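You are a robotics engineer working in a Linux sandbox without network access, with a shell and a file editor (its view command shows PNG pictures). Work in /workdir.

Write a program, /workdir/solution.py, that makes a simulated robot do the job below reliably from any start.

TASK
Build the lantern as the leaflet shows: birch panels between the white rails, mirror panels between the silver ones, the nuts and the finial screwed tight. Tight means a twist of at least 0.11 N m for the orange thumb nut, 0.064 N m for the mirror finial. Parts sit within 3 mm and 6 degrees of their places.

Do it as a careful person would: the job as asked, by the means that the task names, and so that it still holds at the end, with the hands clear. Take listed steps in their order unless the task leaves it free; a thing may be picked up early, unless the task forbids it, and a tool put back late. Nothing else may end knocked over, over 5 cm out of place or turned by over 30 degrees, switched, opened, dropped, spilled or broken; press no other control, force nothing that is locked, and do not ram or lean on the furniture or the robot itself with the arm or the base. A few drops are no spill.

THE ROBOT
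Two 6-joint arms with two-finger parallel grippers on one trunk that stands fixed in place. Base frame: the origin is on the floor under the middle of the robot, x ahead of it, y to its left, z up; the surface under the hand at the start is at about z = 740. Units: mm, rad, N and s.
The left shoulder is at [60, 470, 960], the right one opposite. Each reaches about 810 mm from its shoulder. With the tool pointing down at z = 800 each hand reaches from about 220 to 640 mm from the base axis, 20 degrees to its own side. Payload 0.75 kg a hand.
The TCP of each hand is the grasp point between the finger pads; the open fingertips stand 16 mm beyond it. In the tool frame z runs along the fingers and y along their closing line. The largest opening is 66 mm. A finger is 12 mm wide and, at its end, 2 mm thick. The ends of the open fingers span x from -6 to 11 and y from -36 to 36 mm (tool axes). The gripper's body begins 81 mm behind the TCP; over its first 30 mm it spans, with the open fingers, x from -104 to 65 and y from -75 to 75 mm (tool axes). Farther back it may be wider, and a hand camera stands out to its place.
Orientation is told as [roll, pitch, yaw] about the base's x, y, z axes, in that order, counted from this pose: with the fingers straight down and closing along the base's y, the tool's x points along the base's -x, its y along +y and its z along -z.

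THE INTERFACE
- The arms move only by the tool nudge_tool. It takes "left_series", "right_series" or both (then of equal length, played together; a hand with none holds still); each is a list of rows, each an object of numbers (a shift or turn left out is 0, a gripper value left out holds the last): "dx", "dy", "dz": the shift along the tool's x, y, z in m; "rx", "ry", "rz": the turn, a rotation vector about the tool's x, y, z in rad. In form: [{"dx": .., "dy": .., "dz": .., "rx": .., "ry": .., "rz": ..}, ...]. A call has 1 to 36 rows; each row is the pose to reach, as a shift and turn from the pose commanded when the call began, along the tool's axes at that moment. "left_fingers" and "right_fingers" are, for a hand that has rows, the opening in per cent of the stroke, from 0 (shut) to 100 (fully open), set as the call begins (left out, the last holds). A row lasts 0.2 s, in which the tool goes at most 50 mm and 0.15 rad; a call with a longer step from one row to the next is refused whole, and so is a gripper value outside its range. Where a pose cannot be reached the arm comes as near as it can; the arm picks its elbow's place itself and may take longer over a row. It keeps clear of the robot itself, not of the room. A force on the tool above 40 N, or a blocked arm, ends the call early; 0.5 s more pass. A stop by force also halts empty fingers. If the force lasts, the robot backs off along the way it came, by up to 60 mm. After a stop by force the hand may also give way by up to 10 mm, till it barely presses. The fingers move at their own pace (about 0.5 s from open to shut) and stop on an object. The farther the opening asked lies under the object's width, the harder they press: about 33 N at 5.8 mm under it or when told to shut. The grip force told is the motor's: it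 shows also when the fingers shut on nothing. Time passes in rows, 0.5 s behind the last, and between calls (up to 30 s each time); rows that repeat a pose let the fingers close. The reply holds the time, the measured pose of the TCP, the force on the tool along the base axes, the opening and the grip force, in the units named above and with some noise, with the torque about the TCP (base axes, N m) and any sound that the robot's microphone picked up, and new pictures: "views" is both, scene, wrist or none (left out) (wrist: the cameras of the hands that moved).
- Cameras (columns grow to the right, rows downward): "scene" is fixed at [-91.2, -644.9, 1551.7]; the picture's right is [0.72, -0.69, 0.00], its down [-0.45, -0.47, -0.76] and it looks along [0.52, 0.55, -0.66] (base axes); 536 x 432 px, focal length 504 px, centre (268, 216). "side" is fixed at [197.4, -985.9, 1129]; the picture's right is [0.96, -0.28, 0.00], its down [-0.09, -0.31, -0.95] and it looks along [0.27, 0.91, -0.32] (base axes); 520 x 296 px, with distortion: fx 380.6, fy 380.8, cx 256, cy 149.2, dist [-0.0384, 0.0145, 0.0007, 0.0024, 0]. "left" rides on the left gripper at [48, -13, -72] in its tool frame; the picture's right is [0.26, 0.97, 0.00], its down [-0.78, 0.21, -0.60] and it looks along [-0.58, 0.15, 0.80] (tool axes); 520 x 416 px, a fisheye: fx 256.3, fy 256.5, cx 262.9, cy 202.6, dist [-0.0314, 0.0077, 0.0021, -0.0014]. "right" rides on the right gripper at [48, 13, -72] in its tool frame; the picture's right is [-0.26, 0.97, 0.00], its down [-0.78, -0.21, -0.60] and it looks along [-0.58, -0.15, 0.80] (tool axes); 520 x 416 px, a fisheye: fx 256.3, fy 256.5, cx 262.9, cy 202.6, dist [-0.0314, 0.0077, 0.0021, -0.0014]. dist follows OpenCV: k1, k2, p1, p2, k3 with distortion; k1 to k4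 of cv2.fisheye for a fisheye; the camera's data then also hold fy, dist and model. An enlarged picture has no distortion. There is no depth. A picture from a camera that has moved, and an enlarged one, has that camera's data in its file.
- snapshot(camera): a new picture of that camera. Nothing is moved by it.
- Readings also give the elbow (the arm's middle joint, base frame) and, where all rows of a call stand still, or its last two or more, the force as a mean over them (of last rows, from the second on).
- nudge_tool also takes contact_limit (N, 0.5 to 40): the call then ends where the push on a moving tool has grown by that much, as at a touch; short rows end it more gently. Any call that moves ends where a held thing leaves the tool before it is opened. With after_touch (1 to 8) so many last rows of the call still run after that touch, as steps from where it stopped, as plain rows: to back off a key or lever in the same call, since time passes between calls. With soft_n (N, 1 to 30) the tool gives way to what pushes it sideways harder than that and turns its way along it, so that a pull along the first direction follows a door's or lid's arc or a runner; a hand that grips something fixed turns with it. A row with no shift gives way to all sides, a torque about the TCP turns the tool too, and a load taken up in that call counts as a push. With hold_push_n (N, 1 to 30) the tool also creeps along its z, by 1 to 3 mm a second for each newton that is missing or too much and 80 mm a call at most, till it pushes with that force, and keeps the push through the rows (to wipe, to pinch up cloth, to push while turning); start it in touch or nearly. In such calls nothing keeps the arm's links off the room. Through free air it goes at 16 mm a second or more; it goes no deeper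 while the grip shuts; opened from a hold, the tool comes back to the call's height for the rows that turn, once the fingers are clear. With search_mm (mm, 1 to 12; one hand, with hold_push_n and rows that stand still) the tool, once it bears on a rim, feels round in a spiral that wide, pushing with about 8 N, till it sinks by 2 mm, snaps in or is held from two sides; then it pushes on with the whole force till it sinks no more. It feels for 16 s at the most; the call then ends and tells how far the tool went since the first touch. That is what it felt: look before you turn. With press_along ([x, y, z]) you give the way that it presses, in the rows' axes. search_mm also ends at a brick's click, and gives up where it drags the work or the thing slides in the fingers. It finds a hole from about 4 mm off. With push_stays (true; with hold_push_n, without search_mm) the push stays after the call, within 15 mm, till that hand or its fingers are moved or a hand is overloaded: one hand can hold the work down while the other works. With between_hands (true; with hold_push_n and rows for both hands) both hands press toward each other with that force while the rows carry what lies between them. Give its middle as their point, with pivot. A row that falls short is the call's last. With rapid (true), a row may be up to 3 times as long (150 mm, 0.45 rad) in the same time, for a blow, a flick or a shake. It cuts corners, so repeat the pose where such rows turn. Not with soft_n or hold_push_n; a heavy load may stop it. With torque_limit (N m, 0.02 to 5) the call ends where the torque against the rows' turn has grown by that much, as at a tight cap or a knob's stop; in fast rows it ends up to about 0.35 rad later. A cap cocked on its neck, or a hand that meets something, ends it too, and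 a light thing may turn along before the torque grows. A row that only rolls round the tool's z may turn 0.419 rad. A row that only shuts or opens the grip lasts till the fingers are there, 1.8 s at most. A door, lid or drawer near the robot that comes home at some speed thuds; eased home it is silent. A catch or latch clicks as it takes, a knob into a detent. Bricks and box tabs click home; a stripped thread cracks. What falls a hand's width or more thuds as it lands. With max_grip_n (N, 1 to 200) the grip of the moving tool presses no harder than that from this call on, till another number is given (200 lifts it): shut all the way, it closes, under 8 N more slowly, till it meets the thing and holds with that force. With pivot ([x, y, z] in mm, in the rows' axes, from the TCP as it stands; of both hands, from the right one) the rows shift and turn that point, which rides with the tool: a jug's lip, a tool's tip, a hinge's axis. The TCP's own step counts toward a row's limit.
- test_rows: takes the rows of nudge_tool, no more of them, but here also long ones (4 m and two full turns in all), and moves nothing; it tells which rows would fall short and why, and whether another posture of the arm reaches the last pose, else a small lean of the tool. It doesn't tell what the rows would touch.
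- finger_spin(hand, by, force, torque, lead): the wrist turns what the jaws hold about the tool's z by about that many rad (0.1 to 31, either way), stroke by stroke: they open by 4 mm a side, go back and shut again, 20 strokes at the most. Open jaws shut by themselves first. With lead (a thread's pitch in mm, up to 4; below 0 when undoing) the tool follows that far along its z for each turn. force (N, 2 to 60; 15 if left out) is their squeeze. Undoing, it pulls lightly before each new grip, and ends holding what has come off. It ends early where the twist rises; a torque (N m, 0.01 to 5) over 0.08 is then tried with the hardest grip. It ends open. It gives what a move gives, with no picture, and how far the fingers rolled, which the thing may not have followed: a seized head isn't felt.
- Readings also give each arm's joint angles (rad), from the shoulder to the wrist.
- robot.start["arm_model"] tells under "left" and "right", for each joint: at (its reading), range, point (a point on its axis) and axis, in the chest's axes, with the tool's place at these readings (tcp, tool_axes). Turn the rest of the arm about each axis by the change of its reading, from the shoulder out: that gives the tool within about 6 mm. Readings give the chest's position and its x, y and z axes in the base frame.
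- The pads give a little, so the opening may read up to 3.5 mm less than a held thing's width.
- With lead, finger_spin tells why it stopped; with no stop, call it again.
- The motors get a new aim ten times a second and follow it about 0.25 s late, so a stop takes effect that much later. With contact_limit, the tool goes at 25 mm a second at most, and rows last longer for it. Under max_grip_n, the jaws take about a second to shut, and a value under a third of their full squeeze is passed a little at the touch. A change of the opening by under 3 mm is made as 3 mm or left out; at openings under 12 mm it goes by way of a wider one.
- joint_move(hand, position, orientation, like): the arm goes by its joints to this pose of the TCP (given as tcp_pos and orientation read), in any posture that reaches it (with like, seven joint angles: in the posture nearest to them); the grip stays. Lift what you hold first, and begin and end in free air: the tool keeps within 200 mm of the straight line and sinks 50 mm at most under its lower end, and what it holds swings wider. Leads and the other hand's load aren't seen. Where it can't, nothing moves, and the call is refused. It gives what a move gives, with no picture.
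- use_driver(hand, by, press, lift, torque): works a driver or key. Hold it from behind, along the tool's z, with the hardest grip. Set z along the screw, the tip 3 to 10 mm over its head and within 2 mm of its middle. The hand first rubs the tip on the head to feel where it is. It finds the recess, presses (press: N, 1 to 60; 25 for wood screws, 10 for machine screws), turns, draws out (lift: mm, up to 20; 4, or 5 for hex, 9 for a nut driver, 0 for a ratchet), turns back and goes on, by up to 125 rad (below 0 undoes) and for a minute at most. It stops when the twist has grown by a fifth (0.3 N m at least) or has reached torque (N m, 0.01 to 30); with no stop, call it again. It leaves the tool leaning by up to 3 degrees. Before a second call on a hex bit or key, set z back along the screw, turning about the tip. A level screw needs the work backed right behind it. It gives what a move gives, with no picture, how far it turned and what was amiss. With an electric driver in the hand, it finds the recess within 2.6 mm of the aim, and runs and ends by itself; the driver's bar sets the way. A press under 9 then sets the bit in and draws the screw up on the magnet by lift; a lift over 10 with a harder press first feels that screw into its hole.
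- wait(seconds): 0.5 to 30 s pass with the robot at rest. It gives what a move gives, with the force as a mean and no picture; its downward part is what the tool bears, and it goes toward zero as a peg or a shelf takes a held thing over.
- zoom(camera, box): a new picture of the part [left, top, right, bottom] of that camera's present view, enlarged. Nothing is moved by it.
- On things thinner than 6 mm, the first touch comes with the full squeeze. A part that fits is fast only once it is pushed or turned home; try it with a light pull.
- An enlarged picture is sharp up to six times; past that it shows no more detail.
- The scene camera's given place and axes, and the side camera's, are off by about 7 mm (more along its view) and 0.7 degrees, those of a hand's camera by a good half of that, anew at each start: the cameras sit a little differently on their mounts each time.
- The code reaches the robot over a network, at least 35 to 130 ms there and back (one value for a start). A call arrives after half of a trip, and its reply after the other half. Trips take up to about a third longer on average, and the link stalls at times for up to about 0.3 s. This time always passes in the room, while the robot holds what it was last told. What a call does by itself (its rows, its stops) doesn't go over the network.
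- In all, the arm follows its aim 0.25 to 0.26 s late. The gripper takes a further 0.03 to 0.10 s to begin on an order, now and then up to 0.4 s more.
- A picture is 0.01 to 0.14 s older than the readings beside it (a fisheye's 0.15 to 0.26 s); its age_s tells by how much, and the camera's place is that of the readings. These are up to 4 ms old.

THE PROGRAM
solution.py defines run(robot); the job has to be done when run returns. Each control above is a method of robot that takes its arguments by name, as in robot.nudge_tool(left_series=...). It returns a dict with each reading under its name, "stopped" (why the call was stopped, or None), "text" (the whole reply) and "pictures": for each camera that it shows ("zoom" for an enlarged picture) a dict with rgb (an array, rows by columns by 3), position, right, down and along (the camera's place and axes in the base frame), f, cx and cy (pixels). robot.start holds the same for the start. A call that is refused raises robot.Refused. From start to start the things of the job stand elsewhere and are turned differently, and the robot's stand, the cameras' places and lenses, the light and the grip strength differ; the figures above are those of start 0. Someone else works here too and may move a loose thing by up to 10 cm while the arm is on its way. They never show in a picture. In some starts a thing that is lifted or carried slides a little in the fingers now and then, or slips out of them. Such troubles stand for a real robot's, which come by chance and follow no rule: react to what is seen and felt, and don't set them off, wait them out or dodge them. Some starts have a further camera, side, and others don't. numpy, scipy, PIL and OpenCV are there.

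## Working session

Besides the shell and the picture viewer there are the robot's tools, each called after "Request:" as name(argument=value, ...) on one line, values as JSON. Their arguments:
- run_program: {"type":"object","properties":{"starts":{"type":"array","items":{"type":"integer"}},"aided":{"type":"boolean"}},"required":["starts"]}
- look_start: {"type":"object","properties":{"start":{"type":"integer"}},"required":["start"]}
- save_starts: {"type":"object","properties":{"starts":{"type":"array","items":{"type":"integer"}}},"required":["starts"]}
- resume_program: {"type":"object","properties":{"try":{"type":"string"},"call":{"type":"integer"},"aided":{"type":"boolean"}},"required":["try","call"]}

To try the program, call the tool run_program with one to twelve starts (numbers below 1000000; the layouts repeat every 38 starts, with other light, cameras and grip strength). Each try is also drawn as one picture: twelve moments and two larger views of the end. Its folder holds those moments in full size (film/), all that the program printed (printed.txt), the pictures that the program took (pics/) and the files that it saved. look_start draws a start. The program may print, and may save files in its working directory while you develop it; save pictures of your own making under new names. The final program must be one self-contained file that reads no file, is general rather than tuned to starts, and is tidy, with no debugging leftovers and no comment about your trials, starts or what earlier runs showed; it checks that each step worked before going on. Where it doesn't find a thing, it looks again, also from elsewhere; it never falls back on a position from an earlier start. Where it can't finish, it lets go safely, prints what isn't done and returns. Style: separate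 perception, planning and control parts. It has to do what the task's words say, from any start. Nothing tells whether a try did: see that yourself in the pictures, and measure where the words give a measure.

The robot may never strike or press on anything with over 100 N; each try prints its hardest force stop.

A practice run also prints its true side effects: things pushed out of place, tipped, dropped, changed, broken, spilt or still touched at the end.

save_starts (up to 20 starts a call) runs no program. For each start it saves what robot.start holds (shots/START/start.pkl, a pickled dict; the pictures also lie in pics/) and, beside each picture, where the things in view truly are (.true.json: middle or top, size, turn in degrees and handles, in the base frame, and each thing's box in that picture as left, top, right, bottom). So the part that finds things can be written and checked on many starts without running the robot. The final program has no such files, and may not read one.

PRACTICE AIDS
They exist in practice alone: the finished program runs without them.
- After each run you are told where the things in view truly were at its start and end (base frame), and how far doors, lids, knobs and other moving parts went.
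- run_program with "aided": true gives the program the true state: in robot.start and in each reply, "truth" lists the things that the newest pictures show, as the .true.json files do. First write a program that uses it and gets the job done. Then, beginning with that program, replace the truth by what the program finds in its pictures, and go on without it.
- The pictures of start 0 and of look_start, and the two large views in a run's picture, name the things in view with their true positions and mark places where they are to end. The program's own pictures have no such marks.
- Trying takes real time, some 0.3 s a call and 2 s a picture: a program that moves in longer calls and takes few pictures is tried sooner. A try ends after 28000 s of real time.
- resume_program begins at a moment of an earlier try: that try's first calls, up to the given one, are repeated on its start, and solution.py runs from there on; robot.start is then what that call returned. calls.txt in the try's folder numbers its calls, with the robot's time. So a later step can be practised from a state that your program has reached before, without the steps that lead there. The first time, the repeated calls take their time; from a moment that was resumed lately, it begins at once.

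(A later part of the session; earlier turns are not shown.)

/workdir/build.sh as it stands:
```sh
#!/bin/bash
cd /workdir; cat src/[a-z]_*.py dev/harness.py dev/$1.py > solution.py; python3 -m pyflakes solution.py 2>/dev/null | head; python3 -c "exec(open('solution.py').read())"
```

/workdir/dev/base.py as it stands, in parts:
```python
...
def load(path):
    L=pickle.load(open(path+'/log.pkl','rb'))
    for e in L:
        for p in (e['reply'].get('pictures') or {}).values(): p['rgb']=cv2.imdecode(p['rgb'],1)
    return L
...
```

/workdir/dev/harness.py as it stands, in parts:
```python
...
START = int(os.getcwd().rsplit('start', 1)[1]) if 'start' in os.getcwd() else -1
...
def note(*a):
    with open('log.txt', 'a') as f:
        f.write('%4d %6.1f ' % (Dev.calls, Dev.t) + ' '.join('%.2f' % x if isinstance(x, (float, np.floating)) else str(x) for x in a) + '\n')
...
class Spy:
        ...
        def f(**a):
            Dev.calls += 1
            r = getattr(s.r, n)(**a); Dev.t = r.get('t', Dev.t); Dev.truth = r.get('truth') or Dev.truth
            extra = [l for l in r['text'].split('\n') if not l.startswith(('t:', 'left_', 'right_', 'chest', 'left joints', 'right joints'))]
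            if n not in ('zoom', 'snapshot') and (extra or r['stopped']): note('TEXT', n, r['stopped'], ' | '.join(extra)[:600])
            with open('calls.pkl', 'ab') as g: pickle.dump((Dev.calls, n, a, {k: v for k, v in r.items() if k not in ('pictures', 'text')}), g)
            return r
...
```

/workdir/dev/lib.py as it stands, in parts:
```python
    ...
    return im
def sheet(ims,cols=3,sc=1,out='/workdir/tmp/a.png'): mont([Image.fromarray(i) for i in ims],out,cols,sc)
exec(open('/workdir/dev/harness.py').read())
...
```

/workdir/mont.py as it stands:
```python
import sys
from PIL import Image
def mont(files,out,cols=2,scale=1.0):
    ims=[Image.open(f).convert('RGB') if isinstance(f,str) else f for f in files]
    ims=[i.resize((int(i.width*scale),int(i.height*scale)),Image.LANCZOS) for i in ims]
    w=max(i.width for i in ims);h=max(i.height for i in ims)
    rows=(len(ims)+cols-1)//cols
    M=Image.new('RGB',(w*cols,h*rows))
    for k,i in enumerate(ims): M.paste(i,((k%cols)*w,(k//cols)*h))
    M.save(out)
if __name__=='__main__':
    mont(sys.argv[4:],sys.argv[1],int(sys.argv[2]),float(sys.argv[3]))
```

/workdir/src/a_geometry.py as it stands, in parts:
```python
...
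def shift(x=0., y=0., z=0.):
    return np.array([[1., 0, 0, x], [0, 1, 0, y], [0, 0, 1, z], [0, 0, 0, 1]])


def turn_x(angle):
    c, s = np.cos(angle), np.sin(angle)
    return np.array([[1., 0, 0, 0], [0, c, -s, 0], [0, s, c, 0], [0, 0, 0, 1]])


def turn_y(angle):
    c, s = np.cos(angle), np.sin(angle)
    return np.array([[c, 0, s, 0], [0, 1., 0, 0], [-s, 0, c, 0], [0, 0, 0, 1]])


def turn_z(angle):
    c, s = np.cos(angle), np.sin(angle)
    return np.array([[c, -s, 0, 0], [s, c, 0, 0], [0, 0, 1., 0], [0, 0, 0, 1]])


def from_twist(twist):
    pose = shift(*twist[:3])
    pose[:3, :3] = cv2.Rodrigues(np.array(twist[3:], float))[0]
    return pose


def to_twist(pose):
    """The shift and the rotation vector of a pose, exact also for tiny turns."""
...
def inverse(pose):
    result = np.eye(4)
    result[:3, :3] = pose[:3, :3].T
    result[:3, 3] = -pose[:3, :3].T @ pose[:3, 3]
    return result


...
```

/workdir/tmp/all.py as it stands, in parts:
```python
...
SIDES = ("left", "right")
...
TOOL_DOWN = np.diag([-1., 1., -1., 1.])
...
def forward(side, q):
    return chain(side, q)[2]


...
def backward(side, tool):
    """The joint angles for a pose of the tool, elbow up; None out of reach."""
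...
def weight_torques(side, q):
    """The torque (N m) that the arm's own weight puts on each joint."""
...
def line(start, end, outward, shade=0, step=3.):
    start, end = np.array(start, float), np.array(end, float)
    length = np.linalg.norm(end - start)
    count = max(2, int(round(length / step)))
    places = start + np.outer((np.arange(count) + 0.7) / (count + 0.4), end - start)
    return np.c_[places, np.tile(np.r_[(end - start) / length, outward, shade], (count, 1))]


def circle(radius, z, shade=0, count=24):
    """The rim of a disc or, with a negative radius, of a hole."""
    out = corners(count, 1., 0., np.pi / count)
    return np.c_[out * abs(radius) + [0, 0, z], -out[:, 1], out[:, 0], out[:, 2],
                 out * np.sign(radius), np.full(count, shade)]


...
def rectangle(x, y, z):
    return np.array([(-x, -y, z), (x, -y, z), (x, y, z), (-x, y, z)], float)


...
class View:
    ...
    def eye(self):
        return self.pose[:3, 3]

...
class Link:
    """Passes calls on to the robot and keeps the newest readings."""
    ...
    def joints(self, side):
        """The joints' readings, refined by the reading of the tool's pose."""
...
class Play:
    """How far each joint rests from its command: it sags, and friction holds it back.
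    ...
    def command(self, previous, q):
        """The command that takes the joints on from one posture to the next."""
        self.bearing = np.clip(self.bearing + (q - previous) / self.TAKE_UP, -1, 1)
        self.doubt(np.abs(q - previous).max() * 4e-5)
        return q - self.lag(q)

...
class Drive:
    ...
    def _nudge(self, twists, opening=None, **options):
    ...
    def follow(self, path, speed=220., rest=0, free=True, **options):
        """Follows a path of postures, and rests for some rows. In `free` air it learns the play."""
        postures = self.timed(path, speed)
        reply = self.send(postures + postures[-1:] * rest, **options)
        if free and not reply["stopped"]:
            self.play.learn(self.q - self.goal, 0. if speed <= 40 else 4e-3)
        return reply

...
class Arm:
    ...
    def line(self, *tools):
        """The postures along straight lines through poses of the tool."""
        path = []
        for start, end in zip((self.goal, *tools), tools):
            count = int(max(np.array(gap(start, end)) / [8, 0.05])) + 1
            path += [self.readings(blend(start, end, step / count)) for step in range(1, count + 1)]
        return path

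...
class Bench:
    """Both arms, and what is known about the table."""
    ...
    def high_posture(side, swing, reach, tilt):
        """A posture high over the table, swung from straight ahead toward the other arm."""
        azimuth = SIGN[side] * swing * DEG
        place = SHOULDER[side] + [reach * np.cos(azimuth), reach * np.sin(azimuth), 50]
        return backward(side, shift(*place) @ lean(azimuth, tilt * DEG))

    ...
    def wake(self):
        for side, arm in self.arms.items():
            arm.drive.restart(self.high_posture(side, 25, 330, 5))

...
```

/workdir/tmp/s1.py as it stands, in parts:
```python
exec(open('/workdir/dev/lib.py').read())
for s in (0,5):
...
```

```bash
cd /workdir && grep -v -E "anchor|found|travel" runs/011_start0/log.txt | cut -c1-190 | head -130
```

```text
  63   93.4 missing {}
  63   93.4 CHECKPOINT candle cpu 27.28 wall 212.10
  63   93.4 PLAN candle right 1.03 10.00 True [ 0.  0. 14.]
  65  119.0 seen candle 0.96 84 [ 0.08  1.47  0.93  0.02 -0.09  0.  ]
  68  123.0 steer right [ 1.78 -0.25  1.26] [ 1.16 -0.42 -3.69  0.42 -1.31  3.15]
  69  124.0 steer right [-1.08 -0.09 -1.1 ] [-0.13  0.33  3.63  0.14 -3.16  4.61]
  70  124.9 steer right [ 0.08  0.16 -0.37] [-0.32  1.12 -0.6   2.26 -3.28  4.72]
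  71  126.4 gripped 42.30 [-2.44  0.94 -0.91 -0.16  0.03  0.38] 33.10
  72  128.5 watch 2.01 False
  75  134.5 held candle 1 0.90 67 [-1.1   0.6  -0.25] [-0.2  -0.41  0.  ] [0.17 0.17 0.21]
  75  134.5 watch 2.01 True
  80  137.5 held candle 2 0.65 136 [0.09 0.29 0.07] [-0.06  0.39 -0.09] [0.07 0.11 0.16]
  81  139.0 steer right [-0.63  0.58 -1.49] [ 0.91  2.1   0.74  6.07 -6.15 -0.04]
  82  140.0 steer right [-0.54  0.23 -1.29] [ 0.5   1.63  1.04  5.16 -6.27  5.32]
  83  140.9 steer right [ 2.2 -0.3  3.1] [  0.35   0.62 -11.19   4.72  -1.23   4.99]
  84  142.1 steer right [-0.96  0.08 -0.41] [ 0.6  -2.24  5.6   2.85 -2.93  5.86]
  85  143.4 steer right [ 1.64 -0.37  5.75] [-0.32 -7.36 -4.76  3.4   1.93  5.8 ]
  85  143.4 PECK candle (0, 0) [ 1.64 -0.37  1.25] [ 0.08  0.57 -0.61]
  90  144.8 held candle 2 0.83 138 [-0.7  -0.1  -0.88] [-0.06  0.91 -0.  ] [0.06 0.09 0.12]
  92  147.1 steer right [ 1.22 -0.76  1.  ] [-1.08 -5.54  8.26 -0.06 -7.15  0.16]
  93  148.1 steer right [-0.83 -0.04 -0.73] [-0.41  0.51  1.16  0.24 -5.87  1.04]
  94  148.9 steer right [ 1.21 -0.13  2.2 ] [ 0.21 -0.43 -6.38  0.02 -2.03  3.24]
  95  149.9 steer right [ 0.57  0.33 -0.91] [ 0.86  1.5   0.45 -0.45 -5.61  2.82]
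  96  151.2 steer right [-0.54  0.12  0.1 ] [ 0.26 -3.18  5.88 -1.04 -8.76  2.91]
  96  151.2 PECK candle (0, 0) [-0.54  0.12 -4.4 ] [-0.18  0.43 -0.1 ]
  97  152.4 lower 11.00 [ 0.79 -0.28  1.73] [ 0.04 -0.09 -0.05] [3.2, 3.5, 11.6]
 105  157.2 placed candle 0.88 129 [ 0.34  0.04  1.86 -0.1   0.03 -0.  ] [0.1  0.11 0.12]
 105  157.2 CHECKPOINT post cpu 30.21 wall 328.30
 105  157.2 PLAN post right 0.68 30.00 True [ -0.   -65.13  14.  ]
 108  163.2 seen post 0.74 114 [ 0.43 -0.73  1.21 -0.02 -0.11 -0.  ]
 111  167.5 steer right [-0.18  0.01 -1.  ] [-0.31  1.11  1.02 -0.23 -4.8   3.4 ]
 112  168.5 gripped 14.30 [0.72 0.27 0.89 0.33 0.22 0.02] 32.80
 113  170.7 watch 2.84 False
 117  182.7 held post 1 0.91 57 [0.4  0.24 1.08] [ 0.19 -0.03  0.04] [0.24 0.18 0.36]
 117  182.7 watch 2.84 False
 123  187.7 held post 2 0.89 127 [0.44 0.65 0.02] [0.11 0.02 0.  ] [0.12 0.1  0.14]
 124  189.2 steer right [ 0.28  0.66 -0.35] [ 1.16  0.24  0.89 -0.7  -5.68  1.04]
 125  190.0 steer right [-0.24 -0.5  -0.41] [ 0.77  0.83 -0.42 -5.03 -5.1   1.32]
 126  191.5 steer right [ 0.62 -0.15  1.06] [ 0.01  0.03 -2.99 -4.73 -4.    0.24]
 126  191.5 PECK post (0, 0) [ 0.62 -0.15 -3.44] [-0.1   0.68  0.07]
 127  193.3 lower 94.65 [ 0.88 -0.16 82.48] [-0.28  0.23  0.14] [0.9, 1.1, 3.4]
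 128  195.0 lower 68.48 [ 1.31 -0.21 56.25] [-0.23  0.02  0.3 ] [0.1, 2.0, 3.7]
 129  196.8 lower 42.25 [ 1.59  0.05 29.3 ] [-0.01 -0.23  0.3 ] [1.8, 2.6, 2.9]
 130  198.5 lower 15.30 [2.07 0.56 2.98] [ 0.08 -0.04  0.31] [1.1, 1.5, 3.2]
 131  199.7 lower 11.00 [ 3.18 -0.06  0.84] [ 0.22 -0.47  0.16] [0.5, -0.4, 11.5]
 139  204.4 placed post 0.76 199 [ 0.56  0.3   1.59  0.11 -0.03 -0.  ] [0.13 0.09 0.13]
 139  204.4 CHECKPOINT post cpu 32.53 wall 441.09
 139  204.4 PLAN post left 0.85 20.00 True [ 56.4  -32.56  14.  ]
 141  209.2 seen post 0.84 114 [-0.46 -1.07 -0.63 -0.24  0.22 -0.  ]
 144  213.4 steer left [ 0.81 -0.82  1.55] [-3.19 -4.76  2.19  3.72 -7.66 -2.27]
 145  214.4 steer left [ 1.09  0.1  -1.4 ] [-2.29  3.45 -0.25  3.63 -7.75 -2.62]
 146  215.3 steer left [0.19 0.15 0.02] [ 0.52  0.36 -0.64  2.09 -5.23  2.36]
 147  216.3 gripped 14.70 [-0.28  0.06 -0.71 -0.13  0.31  0.01] 32.90
 148  218.4 watch 2.65 False
 151  224.6 held post 1 0.77 92 [-1.2  -2.01 -1.06] [-1.43 -0.08 -0.1 ] [0.2  0.22 0.35]
 151  224.6 watch 2.66 True
 156  226.4 held post 2 0.83 161 [-0.61  0.02 -0.81] [ 0.24  0.17 -0.01] [0.09 0.1  0.11]
 157  227.9 steer left [-0.03  0.5  -1.8 ] [ 0.21  2.49  0.67 -0.61 -0.31 -1.36]
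 158  228.9 steer left [ 0.31 -0.6   1.88] [ 0.07  0.4  -6.71 -2.5   4.81 -0.82]
 159  229.8 steer left [-0.66 -1.7   1.36] [ 0.14 -2.4   1.73 -2.53 -2.36  0.78]
 160  230.8 steer left [0.33 1.04 0.26] [-0.2   2.08 -5.93 -2.09  6.78  0.89]
 161  232.1 steer left [ 0.16  0.66 -2.71] [ 0.58  1.04  6.58 -3.37  1.65  1.23]
 161  232.1 PECK post (0, 0) [ 0.16  0.66 -7.21] [ 1.12  0.45 -0.02]
 162  234.1 lower 29.65 [ 0.6   0.9  16.12] [ 0.14 -0.18  0.3 ] [12.5, -13.7, -1.6]
 163  235.7 lower 11.00 [-0.13 -0.95  0.88] [-0.35 -0.41  0.22] [5.4, -5.6, 11.2]
 171  240.4 placed post 0.79 222 [-0.01  0.63  1.62 -0.15  0.09 -0.  ] [0.09 0.1  0.11]
 171  240.4 CHECKPOINT end cpu 34.45 wall 521.59
 171  240.4 END cpu 34.45 wall 521.59
```

```bash
cd /workdir && grep -E "TROUBLE|PLAN|PECK|placed|seen|missing|TEXT|END" runs/011_start{1,3,9}/log.txt | cut -c10-200
```

```text
start1/log.txt:  63   97.3 missing {'post': 1}
start1/log.txt:  89  153.3 missing {'post': 1}
start1/log.txt: 115  198.2 missing {'post': 1}
start1/log.txt: 115  198.2 PLAN candle right 2.64 30.00 False [ -8.24 151.85   0.  ]
start1/log.txt: 117  224.3 seen candle 0.95 82 [-1.05 -0.9   1.17 -0.2  -0.15  0.  ]
start1/log.txt: 132  248.4 PLAN candle right 0.61 10.00 True [ 0.  0. 14.]
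start1/log.txt: 134  251.6 seen candle 0.95 84 [-0.43  0.57  1.51 -0.13 -0.16 -0.  ]
start1/log.txt: 153  281.7 PECK candle (0, 0) [-0.05  0.64 -4.87] [ 0.58 -0.15  0.44]
start1/log.txt: 162  287.9 placed candle 0.89 66 [ 0.16 -0.41  1.93  0.2   0.04 -0.  ] [0.11 0.21 0.19]
start1/log.txt: 162  287.9 PLAN post right 0.47 20.00 True [ 56.4  -32.56  14.  ]
start1/log.txt: 164  292.0 seen post 0.76 111 [ 3.93 -0.04  0.45  0.09  0.07 -0.  ]
start1/log.txt: 185  316.0 PECK post (0, 0) [ 1.33 -0.1  -0.24] [ 0.16  0.05 -0.3 ]
start1/log.txt: 196  324.8 PECK post (0, 0) [ 2.24 -0.52  0.95] [ 0.39 -0.01 -0.27]
start1/log.txt: 206  332.8 PECK post (1, 0) [ 2.3  -0.62  0.9 ] [ 0.14  0.12 -0.3 ]
start1/log.txt: 216  340.3 PECK post (-1, 0) [ 0.16 -0.07 -4.02] [ 0.38  0.91 -0.15]
start1/log.txt: 226  348.7 placed post 0.86 114 [-0.44  0.15  1.39  0.04  0.32  0.  ] [0.19 0.09 0.43]
start1/log.txt: 226  348.7 PLAN post right 1.22 30.00 True [ -0.   -65.13  14.  ]
start1/log.txt: 228  352.5 seen post 0.85 106 [ 6.16 -0.29  1.44  0.06  0.12 -0.01]
start1/log.txt: 249  383.2 PECK post (0, 0) [2.32 0.32 0.95] [ 0.46 -0.6   0.03]
start1/log.txt: 260  391.8 PECK post (0, 0) [ 0.23 -0.52 -4.06] [0.21 0.7  0.03]
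start1/log.txt: 273  404.9 placed post 0.73 202 [ 0.56  0.33  1.34 -0.02 -0.17  0.  ] [0.13 0.09 0.14]
start1/log.txt: 273  404.9 END cpu 77.41 wall 838.43
start3/log.txt:  67  103.5 missing {}
start3/log.txt:  67  103.5 PLAN candle left 0.52 10.00 True [ 0.  0. 14.]
start3/log.txt:  70  132.5 seen candle 0.98 84 [ 0.73  1.11 -1.62 -0.16 -0.1  -0.  ]
start3/log.txt:  90  157.7 PECK candle (0, 0) [-0.19  1.04 -4.96] [ 0.97  0.18 -0.03]
start3/log.txt:  99  163.5 placed candle 0.84 130 [ 0.2   0.14  2.75 -0.64  0.23 -0.  ] [0.12 0.14 0.09]
start3/log.txt:  99  163.5 PLAN post left 0.45 20.00 True [ -0.   -65.13  14.  ]
start3/log.txt: 101  168.4 seen post 0.76 113 [ 0.78 -1.24 -0.13 -0.21 -0.01 -0.  ]
start3/log.txt: 118  186.9 PECK post (0, 0) [-0.92 -2.    0.66] [0.49 0.2  0.06]
start3/log.txt: 128  194.5 PECK post (0, 0) [-0.37 -0.68 -3.57] [0.19 0.6  0.17]
start3/log.txt: 141  207.7 placed post 0.84 209 [-0.28  0.07  1.56 -0.09  0.03  0.  ] [0.12 0.11 0.12]
start3/log.txt: 141  207.7 PLAN post left 0.31 10.00 True [ 56.4  -32.56  14.  ]
start3/log.txt: 143  211.8 seen post 0.95 114 [-0.29 -0.96  0.31 -0.25  0.09  0.  ]
start3/log.txt: 162  233.7 PECK post (0, 0) [-0.26 -0.01 -4.84] [0.32 1.18 0.27]
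start3/log.txt: 172  241.9 placed post 0.86 220 [-0.1  -0.07  1.77 -0.15 -0.07 -0.  ] [0.08 0.09 0.09]
start3/log.txt: 172  241.9 END cpu 34.14 wall 521.53
start9/log.txt:  63   96.0 missing {}
start9/log.txt:  63   96.0 PLAN candle right 1.43 10.00 True [ 0.  0. 14.]
start9/log.txt:  65  122.6 seen candle 0.98 84 [-0.03 -0.17 -0.94 -0.03 -0.16  0.  ]
start9/log.txt:  86  149.9 PECK candle (0, 0) [ 0.99 -0.03  1.24] [0.02 0.39 0.1 ]
start9/log.txt:  96  157.6 PECK candle (0, 0) [-0.19  0.59 -5.02] [-0.15  0.56  0.19]
start9/log.txt: 105  163.8 placed candle 0.81 130 [-0.66  0.18  2.03 -0.08  0.03  0.  ] [0.12 0.11 0.12]
start9/log.txt: 105  163.8 PLAN post left 0.21 10.00 True [ 56.4  -32.56  14.  ]
start9/log.txt: 107  167.5 seen post 0.93 114 [-0.42  1.07 -0.36 -0.06  0.23  0.  ]
start9/log.txt: 125  189.6 PECK post (0, 0) [ 0.57 -0.8  -2.82] [ 1.06 -0.17  0.1 ]
start9/log.txt: 135  198.1 placed post 0.87 220 [-0.11 -0.19  1.9  -0.1   0.26  0.  ] [0.09 0.08 0.08]
start9/log.txt: 135  198.1 PLAN post left 0.83 20.00 True [ -0.   -65.13  14.  ]
start9/log.txt: 137  201.9 seen post 0.79 114 [-0.76 -0.14 -0.25 -0.03  0.34  0.  ]
start9/log.txt: 156  223.6 PECK post (0, 0) [-0.58 -1.32  1.66] [-0.14 -0.29  0.17]
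start9/log.txt: 166  231.5 PECK post (0, 0) [-2.41  0.12  1.33] [ 0.2  -0.03 -0.42]
start9/log.txt: 176  239.9 PECK post (1, 0) [-0.34 -0.14 -2.21] [ 0.78  0.36 -0.17]
start9/log.txt: 189  253.4 placed post 0.84 198 [ 0.1  -0.28  1.64 -0.23  0.15  0.  ] [0.09 0.1  0.12]
start9/log.txt: 189  253.4 END cpu 35.53 wall 554.15
```

```bash
cd /workdir && cat >> dev/lib.py <<'EOF'
def calls(run):
    out=[]
    with open(run+'/calls.pkl','rb') as f:
        while f.peek(1): out.append(pickle.load(f))
    return out
def replay(run):
    """(call, side, joint command path, q reading, reply, args)"""
    aim={}; out=[]; L=Link.__new__(Link)
    for n,name,a,r in calls(run):
        if name=='joint_move':
            ro,p,y=a['orientation']; s=a['hand']; aim[s]=shift(*a['position'])@turn_z(y)@turn_y(p)@turn_x(ro)@TOOL_DOWN
            L.reply=r; out.append((n,s,np.array([backward(s,aim[s])]),L.joints(s),r,a))
        if name=='nudge_tool':
            for s in SIDES:
                if s+'_series' in a and s in aim:
                    P=[aim[s]@from_twist(np.array([w[k] for k in ('dx','dy','dz','rx','ry','rz')])*[1e3,1e3,1e3,1,1,1]) for w in a[s+'_series']]
                    aim[s]=P[-1]; L.reply=r; Q=[backward(s,p) for p in P]
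                    if all(q is not None for q in Q): out.append((n,s,np.array(Q),L.joints(s),r,a))
    return out
EOF
cat > tmp/j1.py <<'EOF'
exec(open('/workdir/dev/lib.py').read())
import matplotlib; matplotlib.use('Agg'); import matplotlib.pyplot as plt
fig,ax=plt.subplots(3,4,figsize=(16,10))
for i,s in enumerate((0,1,3,9)):
    R=replay('runs/011_start%d'%s); prev={}; D=[]
    for n,side,Q,q,r,a in R:
        if side in prev:
            c0,q0=prev[side]
            if np.abs(Q[-1]-c0)[3:].max()<1e-3 and abs(r[side+'_force'][2])<40: D.append((Q[-1]-c0,q-q0,q0-c0-Play.SAG*weight_torques(side,q0),q-Q[-1]-Play.SAG*weight_torques(side,q)))
        prev[side]=Q[-1],q
    D=np.array(D)*1e3
    for j in range(3):
        # x: lag before the move minus command step (= lag if it had stuck), y: lag after
        ax[j,i].scatter(D[:,2,j]-D[:,0,j],D[:,3,j],c=D[:,0,j],cmap='coolwarm',vmin=-20,vmax=20,edgecolors='k'); ax[j,i].plot([-20,20],[-20,20],'k:'); ax[j,i].grid(); ax[j,i].set_title('start %d joint %d'%(s,j)); ax[j,i].set_xlim(-45,45)
plt.tight_layout(); plt.savefig('tmp/a.png',dpi=70)
EOF
python3 tmp/j1.py
```

```text
Traceback (most recent call last):
  File "/workdir/tmp/j1.py", line 2, in <module>
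    import matplotlib; matplotlib.use('Agg'); import matplotlib.pyplot as plt
    ^^^^^^^^^^^^^^^^^
ModuleNotFoundError: No module named 'matplotlib'
```

View /workdir/tmp/a.png

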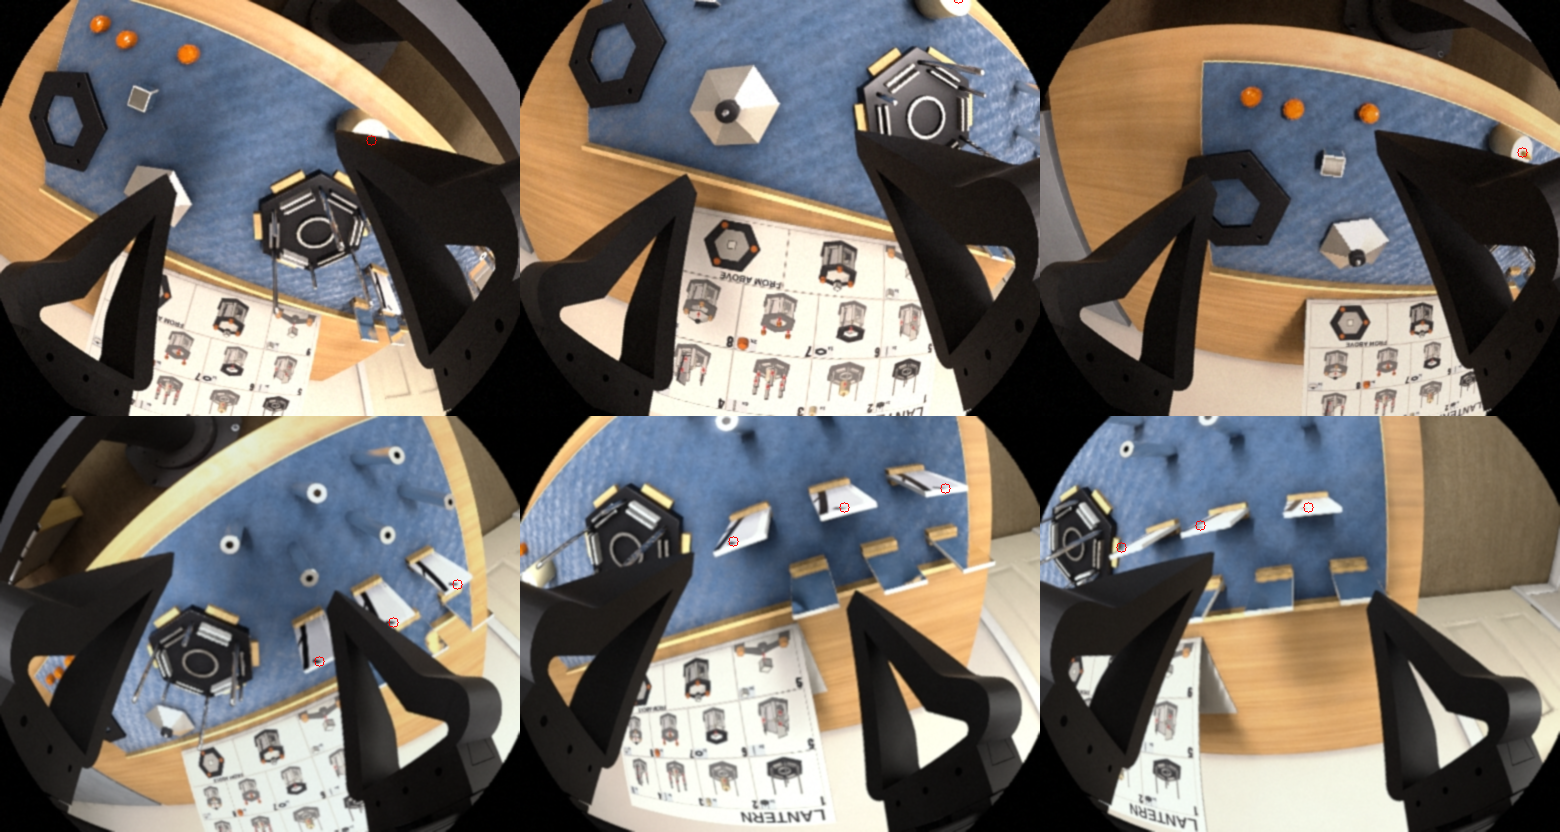

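```bash
cd /workdir && cat >> dev/lib.py <<'EOF'
def scatter(x,y,xl,yl,title='',col=None,size=(380,260),grid=5,lines=False):
    im=np.full((size[1],size[0],3),255,np.uint8); f=lambda a,b:(int((a-xl[0])/(xl[1]-xl[0])*size[0]),int((yl[1]-b)/(yl[1]-yl[0])*size[1]))
    gx,gy=grid if isinstance(grid,tuple) else (grid,grid)
    for g in np.arange(np.ceil(xl[0]/gx)*gx,xl[1],gx): cv2.line(im,f(g,yl[0]),f(g,yl[1]),(0,0,0) if abs(g)<1e-9 else (220,220,220))
    for g in np.arange(np.ceil(yl[0]/gy)*gy,yl[1],gy): cv2.line(im,f(xl[0],g),f(xl[1],g),(0,0,0) if abs(g)<1e-9 else (220,220,220))
    for k,(a,b) in enumerate(zip(x,y)):
        cv2.circle(im,f(a,b),2,(255,0,0) if col is None else col[k],-1)
        if lines and k: cv2.line(im,f(x[k-1],y[k-1]),f(a,b),(150,150,150))
    cv2.putText(im,title,(3,12),0,.4,(0,0,0)); cv2.rectangle(im,(0,0),(size[0]-1,size[1]-1),(0,0,0)); return im
EOF
cat > tmp/j1.py <<'EOF'
exec(open('/workdir/dev/lib.py').read())
ims=[]
for i,s in enumerate((0,1,3,9)):
    R=replay('runs/011_start%d'%s); prev={}; D=[]
    for n,side,Q,q,r,a in R:
        if side in prev:
            c0,q0=prev[side]
            if np.abs(Q[-1]-c0)[3:].max()<1e-3 and np.abs(Q[-1]-c0).max()>1e-4: D.append((Q[-1]-c0,q-q0,q0-c0-Play.SAG*weight_torques(side,q0),q-Q[-1]-Play.SAG*weight_torques(side,q),np.full(6,side=='left')))
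        prev[side]=Q[-1],q
    D=np.array(D)*1e3
    for j in range(3): ims.append(scatter(D[:,2,j]-D[:,0,j],D[:,3,j],(-40,40),(-20,20),'start %d joint %d'%(s,j),[(255,0,0) if d else (0,0,255) for d in D[:,4,0]],size=(400,200)))
sheet(ims,3,1)
EOF
python3 tmp/j1.py
```

```text
(no output)
```

View /workdir/tmp/a.png

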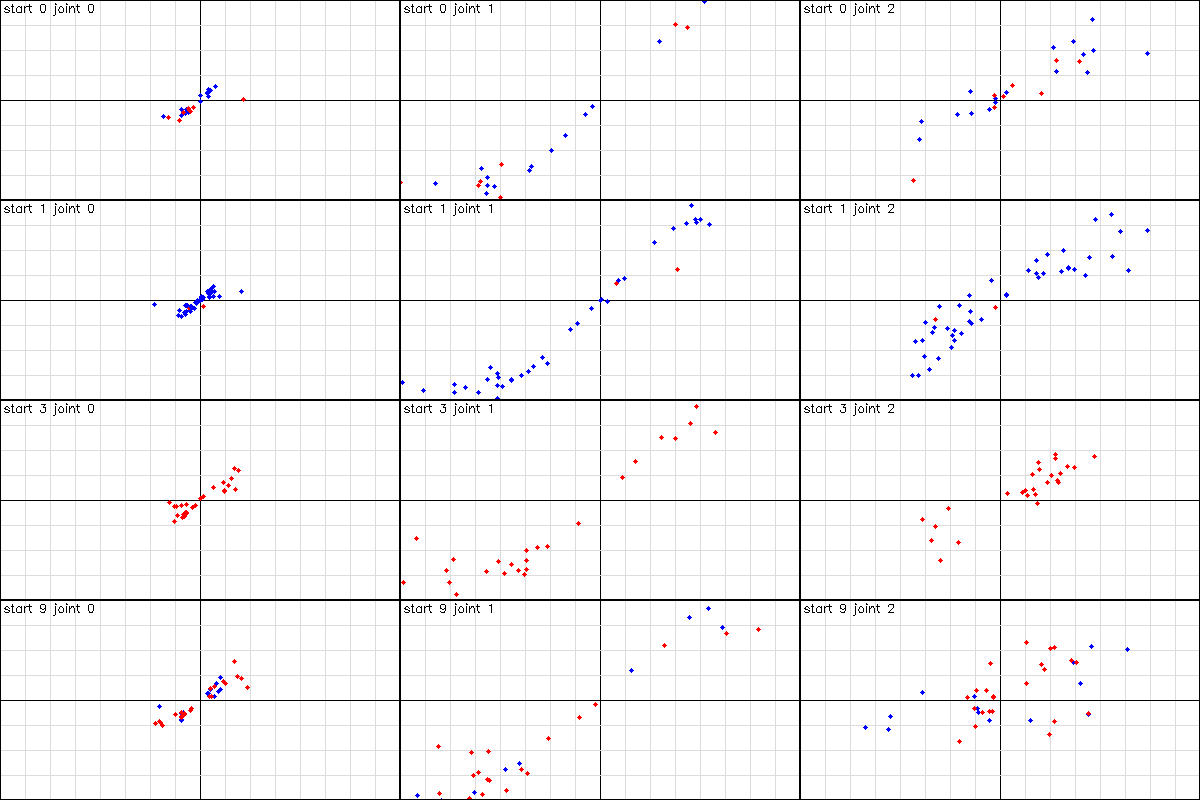

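```bash
cd /workdir && cat > dev/e10.py <<'EOF'
def main(robot):
    b = Bench(robot); b.wake(); rng = np.random.default_rng(START)
    for side in SIDES:
        d = b.arms[side].drive
        q0 = b.high_posture(side, 20, (560, 650)[START // 2 % 2], 22); d.follow([q0]); E = np.eye(6)
        def raw(cmds):
            a = forward(side, d.command); d._nudge([to_twist(inverse(a) @ forward(side, c)) for c in cmds]); d.command = cmds[-1]
        def lag(): return (d.q - d.command - Play.SAG * weight_torques(side, d.q)) * 1e3
        def elbow(values):
            raw([d.command * (1 - E[2]) + E[2] * (v - (Play.SAG * weight_torques(side, q0))[2]) for v in values])
        for k in range(64):
            policy = 'ABCDEFGH'[k % 8]; before = d.q; l0 = lag()
            step = rng.choice([3, 5, 8, 12]) * 1e-3 * (np.sign(q0[2] - before[2]) if abs(q0[2] - before[2]) > .01 else rng.choice([-1, 1])); s = np.sign(step); goal = before[2] + step
            now = d.command[2] + (Play.SAG * weight_torques(side, q0))[2]
            if policy == 'A': elbow([goal + s * 6e-3])
            if policy == 'B': elbow(np.linspace(now, goal + s * 7e-3, 5)[1:])
            if policy == 'C': elbow([goal - .03] * 2 + list(np.linspace(goal - .01, goal + 7e-3, 4)))
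            if policy == 'D': elbow([goal - .03] * 2 + [goal + 7e-3])
            if policy == 'E': elbow([goal - .03] * 2 + list(np.linspace(goal - .008, goal + 7e-3, 8)))
            if policy == 'F': elbow([goal + s * 16e-3, goal + s * 4e-3])
            if policy == 'G': elbow([goal + w * 1e-3 for w in (-25, 22, -19, 16, -13, 10, -7, 0)])
            if policy == 'H':
                raw([d.command - E[1] * v for v in (.03, .05, .06)]); raw([d.command + E[1] * v for v in (.025, .035, .04)])
                before = d.q; l0 = lag(); centre = k // 8 % 2
                base = d.command + E[2] * l0[2] * 1e-3 * centre
                raw([base + E[1] * v for v in (.004, .01, .016, .02)]); note('H', side, centre, l0, (d.q - before) * 1e3); continue
            note(policy, side, step * 1e3, l0[2], (d.q[2] - goal) * 1e3, (d.q - before) * 1e3)
EOF
./build.sh e10
```

```text
(no output)
```

Request:
run_program(starts=[0,1,2,3])

```text
start 0: the program ran to its end; ended at 236 s after 164 calls; force stops 0; side effects: none; picture: runs/012_start0/film.png
truly, at the start (base frame, mm): battery candle middle [299.0, -51.0, 787.0], turned 45.0 degrees; silver post middle [315.0, 135.0, 797.0], turned -90.0 degrees; birch panel middle [470.0, 145.0, 797.0], turned -90.0 degrees; silver post middle [315.0, 215.0, 797.0], turned -90.0 degrees; mirror panel middle [555.0, 185.0, 797.0], turned -90.0 degrees; silver post middle [315.0, 295.0, 797.0], turned -90.0 degrees; birch panel middle [470.0, 235.0, 797.0], turned -90.0 degrees; silver post middle [375.0, 175.0, 797.0], turned -90.0 degrees; mirror panel middle [555.0, 275.0, 797.0], turned -90.0 degrees; silver post middle [375.0, 255.0, 797.0], turned -90.0 degrees; birch panel middle [470.0, 325.0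, 797.0], turned -90.0 degrees; silver post middle [375.0, 335.0, 797.0], turned -90.0 degrees; mirror panel middle [555.0, 365.0, 797.0], turned -90.0 degrees; top frame middle [461.0, -408.0, 754.0], turned 102.0 degrees; lantern roof middle [504.0, -227.0, 774.0], turned -132.0 degrees; orange thumb nut middle [315.0, -255.0, 760.0], turned -90.0 degrees
truly, at the end (base frame, mm): battery candle middle [299.0, -51.0, 787.0], turned 45.0 degrees; silver post middle [315.0, 135.0, 797.0], turned -90.0 degrees; birch panel middle [470.0, 145.0, 797.0], turned -90.0 degrees; silver post middle [315.0, 215.0, 797.0], turned -90.0 degrees; mirror panel middle [555.0, 185.0, 797.0], turned -90.0 degrees; silver post middle [315.0, 295.0, 797.0], turned -90.0 degrees; birch panel middle [470.0, 235.0, 797.0], turned -90.0 degrees; silver post middle [375.0, 175.0, 797.0], turned -90.0 degrees; mirror panel middle [555.0, 275.0, 797.0], turned -90.0 degrees; silver post middle [375.0, 255.0, 797.0], turned -90.0 degrees; birch panel middle [470.0, 325.0, 797.0], turned -90.0 degrees; silver post middle [375.0, 335.0, 797.0], turned -90.0 degrees; mirror panel middle [555.0, 365.0, 797.0], turned -90.0 degrees; top frame middle [461.0, -408.0, 754.0], turned 102.0 degrees; lantern roof middle [504.0, -227.0, 774.0], turned -132.0 degrees; orange thumb nut middle [315.0, -255.0, 760.0], turned -90.0 degrees

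start 1: the program ran to its end; ended at 246 s after 164 calls; force stops 0; side effects: none; picture: runs/012_start1/film.png
truly, at the start (base frame, mm): battery candle middle [574.0, -39.0, 787.0], turned -161.0 degrees; silver post middle [315.0, 85.0, 797.0], turned -90.0 degrees; birch panel middle [470.0, 95.0, 797.0], turned -90.0 degrees; silver post middle [315.0, 165.0, 797.0], turned -90.0 degrees; mirror panel middle [555.0, 135.0, 797.0], turned -90.0 degrees; silver post middle [315.0, 245.0, 797.0], turned -90.0 degrees; birch panel middle [470.0, 185.0, 797.0], turned -90.0 degrees; silver post middle [375.0, 125.0, 797.0], turned -90.0 degrees; mirror panel middle [555.0, 225.0, 797.0], turned -90.0 degrees; silver post middle [375.0, 205.0, 797.0], turned -90.0 degrees; birch panel middle [470.0, 275.0, 797.0], turned -90.0 degrees; silver post middle [375.0, 285.0, 797.0], turned -90.0 degrees; mirror panel middle [555.0, 315.0, 797.0], turned -90.0 degrees; top frame middle [498.0, -470.0, 754.0], turned 15.0 degrees; lantern roof middle [478.0, -236.0, 774.0], turned -170.0 degrees; orange thumb nut middle [315.0, -305.0, 760.0], turned -90.0 degrees
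truly, at the end (base frame, mm): battery candle middle [574.0, -39.0, 787.0], turned -161.0 degrees; silver post middle [315.0, 85.0, 797.0], turned -90.0 degrees; birch panel middle [470.0, 95.0, 797.0], turned -90.0 degrees; silver post middle [315.0, 165.0, 797.0], turned -90.0 degrees; mirror panel middle [555.0, 135.0, 797.0], turned -90.0 degrees; silver post middle [315.0, 245.0, 797.0], turned -90.0 degrees; birch panel middle [470.0, 185.0, 797.0], turned -90.0 degrees; silver post middle [375.0, 125.0, 797.0], turned -90.0 degrees; mirror panel middle [555.0, 225.0, 797.0], turned -90.0 degrees; silver post middle [375.0, 205.0, 797.0], turned -90.0 degrees; birch panel middle [470.0, 275.0, 797.0], turned -90.0 degrees; silver post middle [375.0, 285.0, 797.0], turned -90.0 degrees; mirror panel middle [555.0, 315.0, 797.0], turned -90.0 degrees; top frame middle [498.0, -470.0, 754.0], turned 15.0 degrees; lantern roof middle [478.0, -236.0, 774.0], turned -170.0 degrees; orange thumb nut middle [315.0, -305.0, 760.0], turned -90.0 degrees

start 2: the program ran to its end; ended at 3 s after 2 calls; force stops 0; side effects: none; picture: runs/012_start2/film.png
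truly, at the start (base frame, mm): battery candle middle [456.0, -163.0, 787.0], turned 77.0 degrees; silver post middle [365.0, 135.0, 797.0], turned -90.0 degrees; birch panel middle [520.0, 145.0, 797.0], turned -90.0 degrees; silver post middle [365.0, 215.0, 797.0], turned -90.0 degrees; mirror panel middle [605.0, 185.0, 797.0], turned -90.0 degrees; silver post middle [365.0, 295.0, 797.0], turned -90.0 degrees; birch panel middle [520.0, 235.0, 797.0], turned -90.0 degrees; silver post middle [425.0, 175.0, 797.0], turned -90.0 degrees; mirror panel middle [605.0, 275.0, 797.0], turned -90.0 degrees; silver post middle [425.0, 255.0, 797.0], turned -90.0 degrees; birch panel middle [520.0, 325.0, 797.0], turned -90.0 degrees; silver post middle [425.0, 335.0, 797.0], turned -90.0 degrees; mirror panel middle [605.0, 365.0, 797.0], turned -90.0 degrees; top frame middle [565.0, -422.0, 754.0], turned 99.0 degrees; lantern roof middle [578.0, -230.0, 774.0], turned -32.0 degrees; orange thumb nut middle [365.0, -255.0, 760.0], turned -90.0 degrees
truly, at the end (base frame, mm): battery candle middle [456.0, -163.0, 787.0], turned 77.0 degrees; silver post middle [365.0, 135.0, 797.0], turned -90.0 degrees; birch panel middle [520.0, 145.0, 797.0], turned -90.0 degrees; silver post middle [365.0, 215.0, 797.0], turned -90.0 degrees; mirror panel middle [605.0, 185.0, 797.0], turned -90.0 degrees; silver post middle [365.0, 295.0, 797.0], turned -90.0 degrees; birch panel middle [520.0, 235.0, 797.0], turned -90.0 degrees; silver post middle [425.0, 175.0, 797.0], turned -90.0 degrees; mirror panel middle [605.0, 275.0, 797.0], turned -90.0 degrees; silver post middle [425.0, 255.0, 797.0], turned -90.0 degrees; birch panel middle [520.0, 325.0, 797.0], turned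 -90.0 degrees; silver post middle [425.0, 335.0, 797.0], turned -90.0 degrees; mirror panel middle [605.0, 365.0, 797.0], turned -90.0 degrees; top frame middle [565.0, -422.0, 754.0], turned 99.0 degrees; lantern roof middle [578.0, -230.0, 774.0], turned -32.0 degrees; orange thumb nut middle [365.0, -255.0, 760.0], turned -90.0 degrees
                                            ~~~~~~~~^^^^^^
  File "solution.py", line 1504, in follow
    postures = self.timed(path, speed)
  File "solution.py", line 1463, in timed
    path = np.array([self.goal] + list(path))
ValueError: setting an array element with a sequence. The requested array has an inhomogeneous shape after 1 dimensions. The detected shape was (2,) + inhomogeneous part.

start 3: the program ran to its end; ended at 4 s after 2 calls; force stops 0; side effects: none; picture: runs/012_start3/film.png
truly, at the start (base frame, mm): battery candle middle [290.0, 61.0, 787.0], turned 87.0 degrees; silver post middle [315.0, 285.0, 797.0], turned -90.0 degrees; birch panel middle [470.0, 295.0, 797.0], turned -90.0 degrees; silver post middle [315.0, 365.0, 797.0], turned -90.0 degrees; mirror panel middle [555.0, 335.0, 797.0], turned -90.0 degrees; silver post middle [315.0, 445.0, 797.0], turned -90.0 degrees; birch panel middle [470.0, 385.0, 797.0], turned -90.0 degrees; silver post middle [375.0, 325.0, 797.0], turned -90.0 degrees; mirror panel middle [555.0, 425.0, 797.0], turned -90.0 degrees; silver post middle [375.0, 405.0, 797.0], turned -90.0 degrees; birch panel middle [470.0, 475.0, 797.0], turned -90.0 degrees; silver post middle [375.0, 485.0, 797.0], turned -90.0 degrees; mirror panel middle [555.0, 515.0, 797.0], turned -90.0 degrees; top frame middle [447.0, -302.0, 754.0], turned 131.0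 degrees; lantern roof middle [453.0, -14.0, 774.0], turned -7.0 degrees; orange thumb nut middle [315.0, -105.0, 760.0], turned -90.0 degrees
truly, at the end (base frame, mm): battery candle middle [290.0, 61.0, 787.0], turned 87.0 degrees; silver post middle [315.0, 285.0, 797.0], turned -90.0 degrees; birch panel middle [470.0, 295.0, 797.0], turned -90.0 degrees; silver post middle [315.0, 365.0, 797.0], turned -90.0 degrees; mirror panel middle [555.0, 335.0, 797.0], turned -90.0 degrees; silver post middle [315.0, 445.0, 797.0], turned -90.0 degrees; birch panel middle [470.0, 385.0, 797.0], turned -90.0 degrees; silver post middle [375.0, 325.0, 797.0], turned -90.0 degrees; mirror panel middle [555.0, 425.0, 797.0], turned -90.0 degrees; silver post middle [375.0, 405.0, 797.0], turned -90.0 degrees; birch panel middle [470.0, 475.0, 797.0], turned -90.0 degrees; silver post middle [375.0, 485.0, 797.0], turned -90.0 degrees; mirror panel middle [555.0, 515.0, 797.0], turned -90.0 degrees; top frame middle [447.0, -302.0, 754.0], turned 131.0 degrees; lantern roof middle [453.0, -14.0, 774.0], turned -7.0 degrees; orange thumb nut middle [315.0, -105.0, 760.0], turned -90.0 degrees
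                                            ~~~~~~~~^^^^^^
  File "solution.py", line 1504, in follow
    postures = self.timed(path, speed)
  File "solution.py", line 1463, in timed
    path = np.array([self.goal] + list(path))
ValueError: setting an array element with a sequence. The requested array has an inhomogeneous shape after 1 dimensions. The detected shape was (2,) + inhomogeneous part.
```

```bash
cd /workdir && for p in A B C D E F G; do echo -n "$p: "; cat runs/012_start[01]/log.txt | awk -v p=$p '$3==p{printf "%d>%.0f ", $5, $7*(p~/[ABF]/ ? ($5>0?1:-1):1)}'; echo; done; grep " H " runs/012_start[01]/log.txt | cut -c38-150 | sed 's/\.[0-9]* */ /g' | head -32;  grep " A " runs/012_start[01]/log.txt | cut -c38-150 | head -12
```

```text
A: 12>-8 -12>2 -8>3 5>-4 -5>4 8>-8 8>-4 8>-4 -8>-2 3>-1 -12>-5 -5>-4 5>-2 -12>-7 8>1 5>4 5>-1 5>0 -5>-3 -3>4 5>-4 5>-0 3>-3 12>-1 -12>-4 12>-7 12>-1 -3>6 12>-2 -5>-3 -5>-3 -5>-1 
B: -8>-0 8>1 12>-6 5>-4 12>-6 12>5 -5>-0 -3>0 -12>-1 3>2 -3>-1 -5>-1 -8>-3 -5>-3 -12>-3 -5>1 12>-3 -8>-1 -3>-3 5>0 -3>1 8>-1 5>-4 8>-3 8>-2 -5>5 -5>3 -5>-0 -5>3 -3>-1 -3>-3 -8>5 
C: -5>-0 -8>1 8>-2 3>2 -12>-0 -5>-5 8>-7 5>-8 12>5 8>8 -5>0 -12>9 -12>1 8>1 3>-3 -12>-6 -3>-3 3>-2 -12>-6 -5>2 -12>-4 -12>-3 8>-2 -8>-6 -12>1 -8>1 3>-6 12>-4 -12>1 12>0 -8>7 5>5 
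D: 3>1 8>6 -3>2 -3>3 8>-13 -5>-2 8>-6 5>0 12>-3 -5>-1 -8>6 -3>5 5>-5 8>-6 3>-4 -3>-7 3>-3 12>-3 -5>6 12>-3 8>-3 3>-4 12>-5 12>-5 3>-3 12>-1 8>-11 5>2 -8>1 -5>7 -8>-1 -3>1 
E: -3>2 -5>2 -12>-2 3>1 8>-3 5>-4 5>-3 -5>-2 3>4 -12>0 3>5 -5>3 -12>-0 -12>5 12>9 5>2 -12>-2 8>0 -12>-2 8>1 -5>-1 8>-5 -12>-2 -3>-5 5>0 3>0 8>4 8>-3 3>6 -3>4 3>1 8>1 
F: 12>6 -12>2 8>-1 8>2 12>-1 -12>3 -5>4 12>-3 -3>0 8>7 -8>2 -3>-2 5>1 -3>9 -5>4 3>-1 5>6 -5>1 8>4 3>1 5>7 8>-3 8>1 8>0 3>2 -8>-1 12>6 -3>6 12>-3 -3>2 5>6 -5>6 
G: 12>-2 -8>-0 -3>-4 5>-1 -8>-1 12>-4 12>-5 -3>-5 -8>-2 -3>3 12>2 -5>2 5>-2 8>-0 3>5 12>0 -5>-6 5>1 5>-0 -5>-2 -8>-1 -12>-1 12>0 3>-1 3>-5 -8>3 -12>5 5>1 3>0 -5>-3 -3>5 3>0 
 left 0 [  1 -14 -1 -2 -0 2 ] [-0 17 -0 2 -1 -1 ]
 left 1 [  0 -16 -0 -1 -0 -2 ] [-0 18 -0 1 -0 0 ]
 left 0 [  0 -15 -2 -1 -2 2 ] [ 0 24 0 1 6 -0 ]
 left 1 [  0 -11 -3 -2 2 1 ] [ 0 18 -0 0 -4 0 ]
 left 0 [  0 -20 1 -0 -5 2 ] [-0 26 -0 1 1 -0 ]
 left 1 [  0 -10 -3 -0 3 0 ] [-0 15 -0 1 -2 -0 ]
 left 0 [  0 -12 -2 -2 -1 0 ] [ 0 13 -0 1 -0 -0 ]
 left 1 [  0 -14 -2 1 -0 -0 ] [-0 21 -0 -1 3 -0 ]
 right 0 [ -0 -14 -2 2 -0 -1 ] [-0 16 1 -0 -1 -0 ]
 right 1 [ -0 -12 1 2 1 -4 ] [-0 15 2 -0 -5 0 ]
 right 0 [ -0 -13 1 1 0 -5 ] [-0 15 0 -0 -1 0 ]
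 right 1 [ -0 -14 1 2 -0 0 ] [ 0 15 2 -0 -0 -0 ]
 right 0 [ -0 -13 -1 0 -0 -1 ] [ 0 12 4 0 -6 0 ]
 right 1 [ -0 -14 -0 2 -0 -1 ] [ 0 17 -0 -0 -0 -0 ]
 right 0 [ -0 -16 2 0 -3 -4 ] [ 0 22 -0 1 2 1 ]
 right 1 [ -0 -14 -1 -1 1 2 ] [-0 18 0 3 -2 0 ]
 left 0 [ -0 -15 -4 -1 0 3 ] [-0 19 0 1 0 -0 ]
 left 1 [ -0 -18 1 -1 -1 3 ] [-0 24 -0 0 -1 -0 ]
 left 0 [ -0 -17 -0 1 -2 -4 ] [-0 21 0 1 1 -0 ]
 left 1 [ -0 -18 -0 1 -4 -2 ] [-0 24 -1 0 5 -0 ]
 left 0 [ -0 -15 -0 0 -0 -1 ] [-0 17 -0 -0 -1 0 ]
 left 1 [ -0 -14 -1 0 -2 -1 ] [-0 17 0 -0 -0 0 ]
 left 0 [ -0 -13 -0 0 1 -1 ] [-0 16 -0 1 -2 -0 ]
 left 1 [ -0 -14 -1 -0 0 -0 ] [ 0 22 0 0 0 0 ]
 right 0 [ -0 -12 -1 1 4 -1 ] [ 0 19 -1 -1 -3 0 ]
 right 1 [ -0 -21 4 0 -9 -1 ] [ 0 24 -0 0 4 0 ]
 right 0 [  0 -14 2 -0 -0 1 ] [-0 19 -0 0 1 0 ]
 right 1 [ -0 -18 0 0 -0 0 ] [-0 24 -0 -0 2 -0 ]
 right 0 [ -0 -17 -0 0 -2 3 ] [ 0 19 0 -1 -3 -0 ]
 right 1 [  0 -15 -0 -0 -1 2 ] [-0 16 0 0 -4 -0 ]
 right 0 [  0 -14 0 -1 -2 2 ] [-0 20 1 0 1 -0 ]
 right 1 [  0 -14 0 -1 -2 3 ] [-0 15 2 -0 -6 0 ]
 left 12.00 8.34 -8.14 [-0.35  3.59  3.86 -0.44 -0.39 -2.  ]
 left -12.00 -1.05 -1.90 [  0.03   5.9  -13.9    0.05   2.28   0.34]
 left -8.00 0.00 -2.52 [ -0.19   5.78 -10.52  -0.05   6.75  -0.06]
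 left 5.00 -2.32 -3.67 [-0.46  0.74  1.33 -2.69 -4.91  0.24]
 left -5.00 -0.01 -4.13 [-0.42  2.32 -9.13  1.21  5.09 -0.32]
 left 8.00 1.20 -7.51 [-0.34  1.67  0.49 -0.08  2.05 -0.1 ]
 left 8.00 -0.71 -3.85 [-0.13  5.36  4.15 -1.94  4.1   0.24]
 left 8.00 -2.84 -3.53 [-0.17  4.61  4.47 -0.04 -0.4  -0.05]
 right -8.00 7.49 1.61 [ 0.1   0.92 -6.39 -1.34 -1.67 -0.11]
 right 3.00 -0.76 -0.78 [ 0.06  3.86  2.22 -0.28  3.41  0.06]
 right -12.00 2.90 5.16 [ 0.55  3.11 -6.84  1.99  2.82 -0.1 ]
 right -5.00 1.96 3.52 [-0.11  1.91 -1.48  0.56  0.75 -0.12]
```

```bash
cd /workdir && cat > tmp/j2.py <<'EOF'
exec(open('/workdir/dev/lib.py').read())
ims=[]
for s in (0,1):
    R=replay('runs/012_start%d'%s)
    for side in SIDES:
        X=[(Q[-1],q,np.sign(q-p[3])) for (n,sd,Q,q,r,a),p in zip(R[1:],R) if sd==side and p[1]==side][2:]
        C,Qr,S=[np.array(x) for x in zip(*X)]
        for j in (2,1,4):
            m=np.median(Qr[:,j]); 
            ims.append(scatter((Qr[:,j]-m)*1e3,(Qr[:,j]-C[:,j]-(Play.SAG*weight_torques(side,Qr[0]))[j])*1e3,(-25,25),(-22,22),'start %d %s joint %d'%(s,side,j),[(255,0,0) if d>0 else (0,0,255) for d in S[:,j]],size=(400,200)))
sheet(ims,3,1)
EOF
python3 tmp/j2.py
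```

```text
(no output)
```

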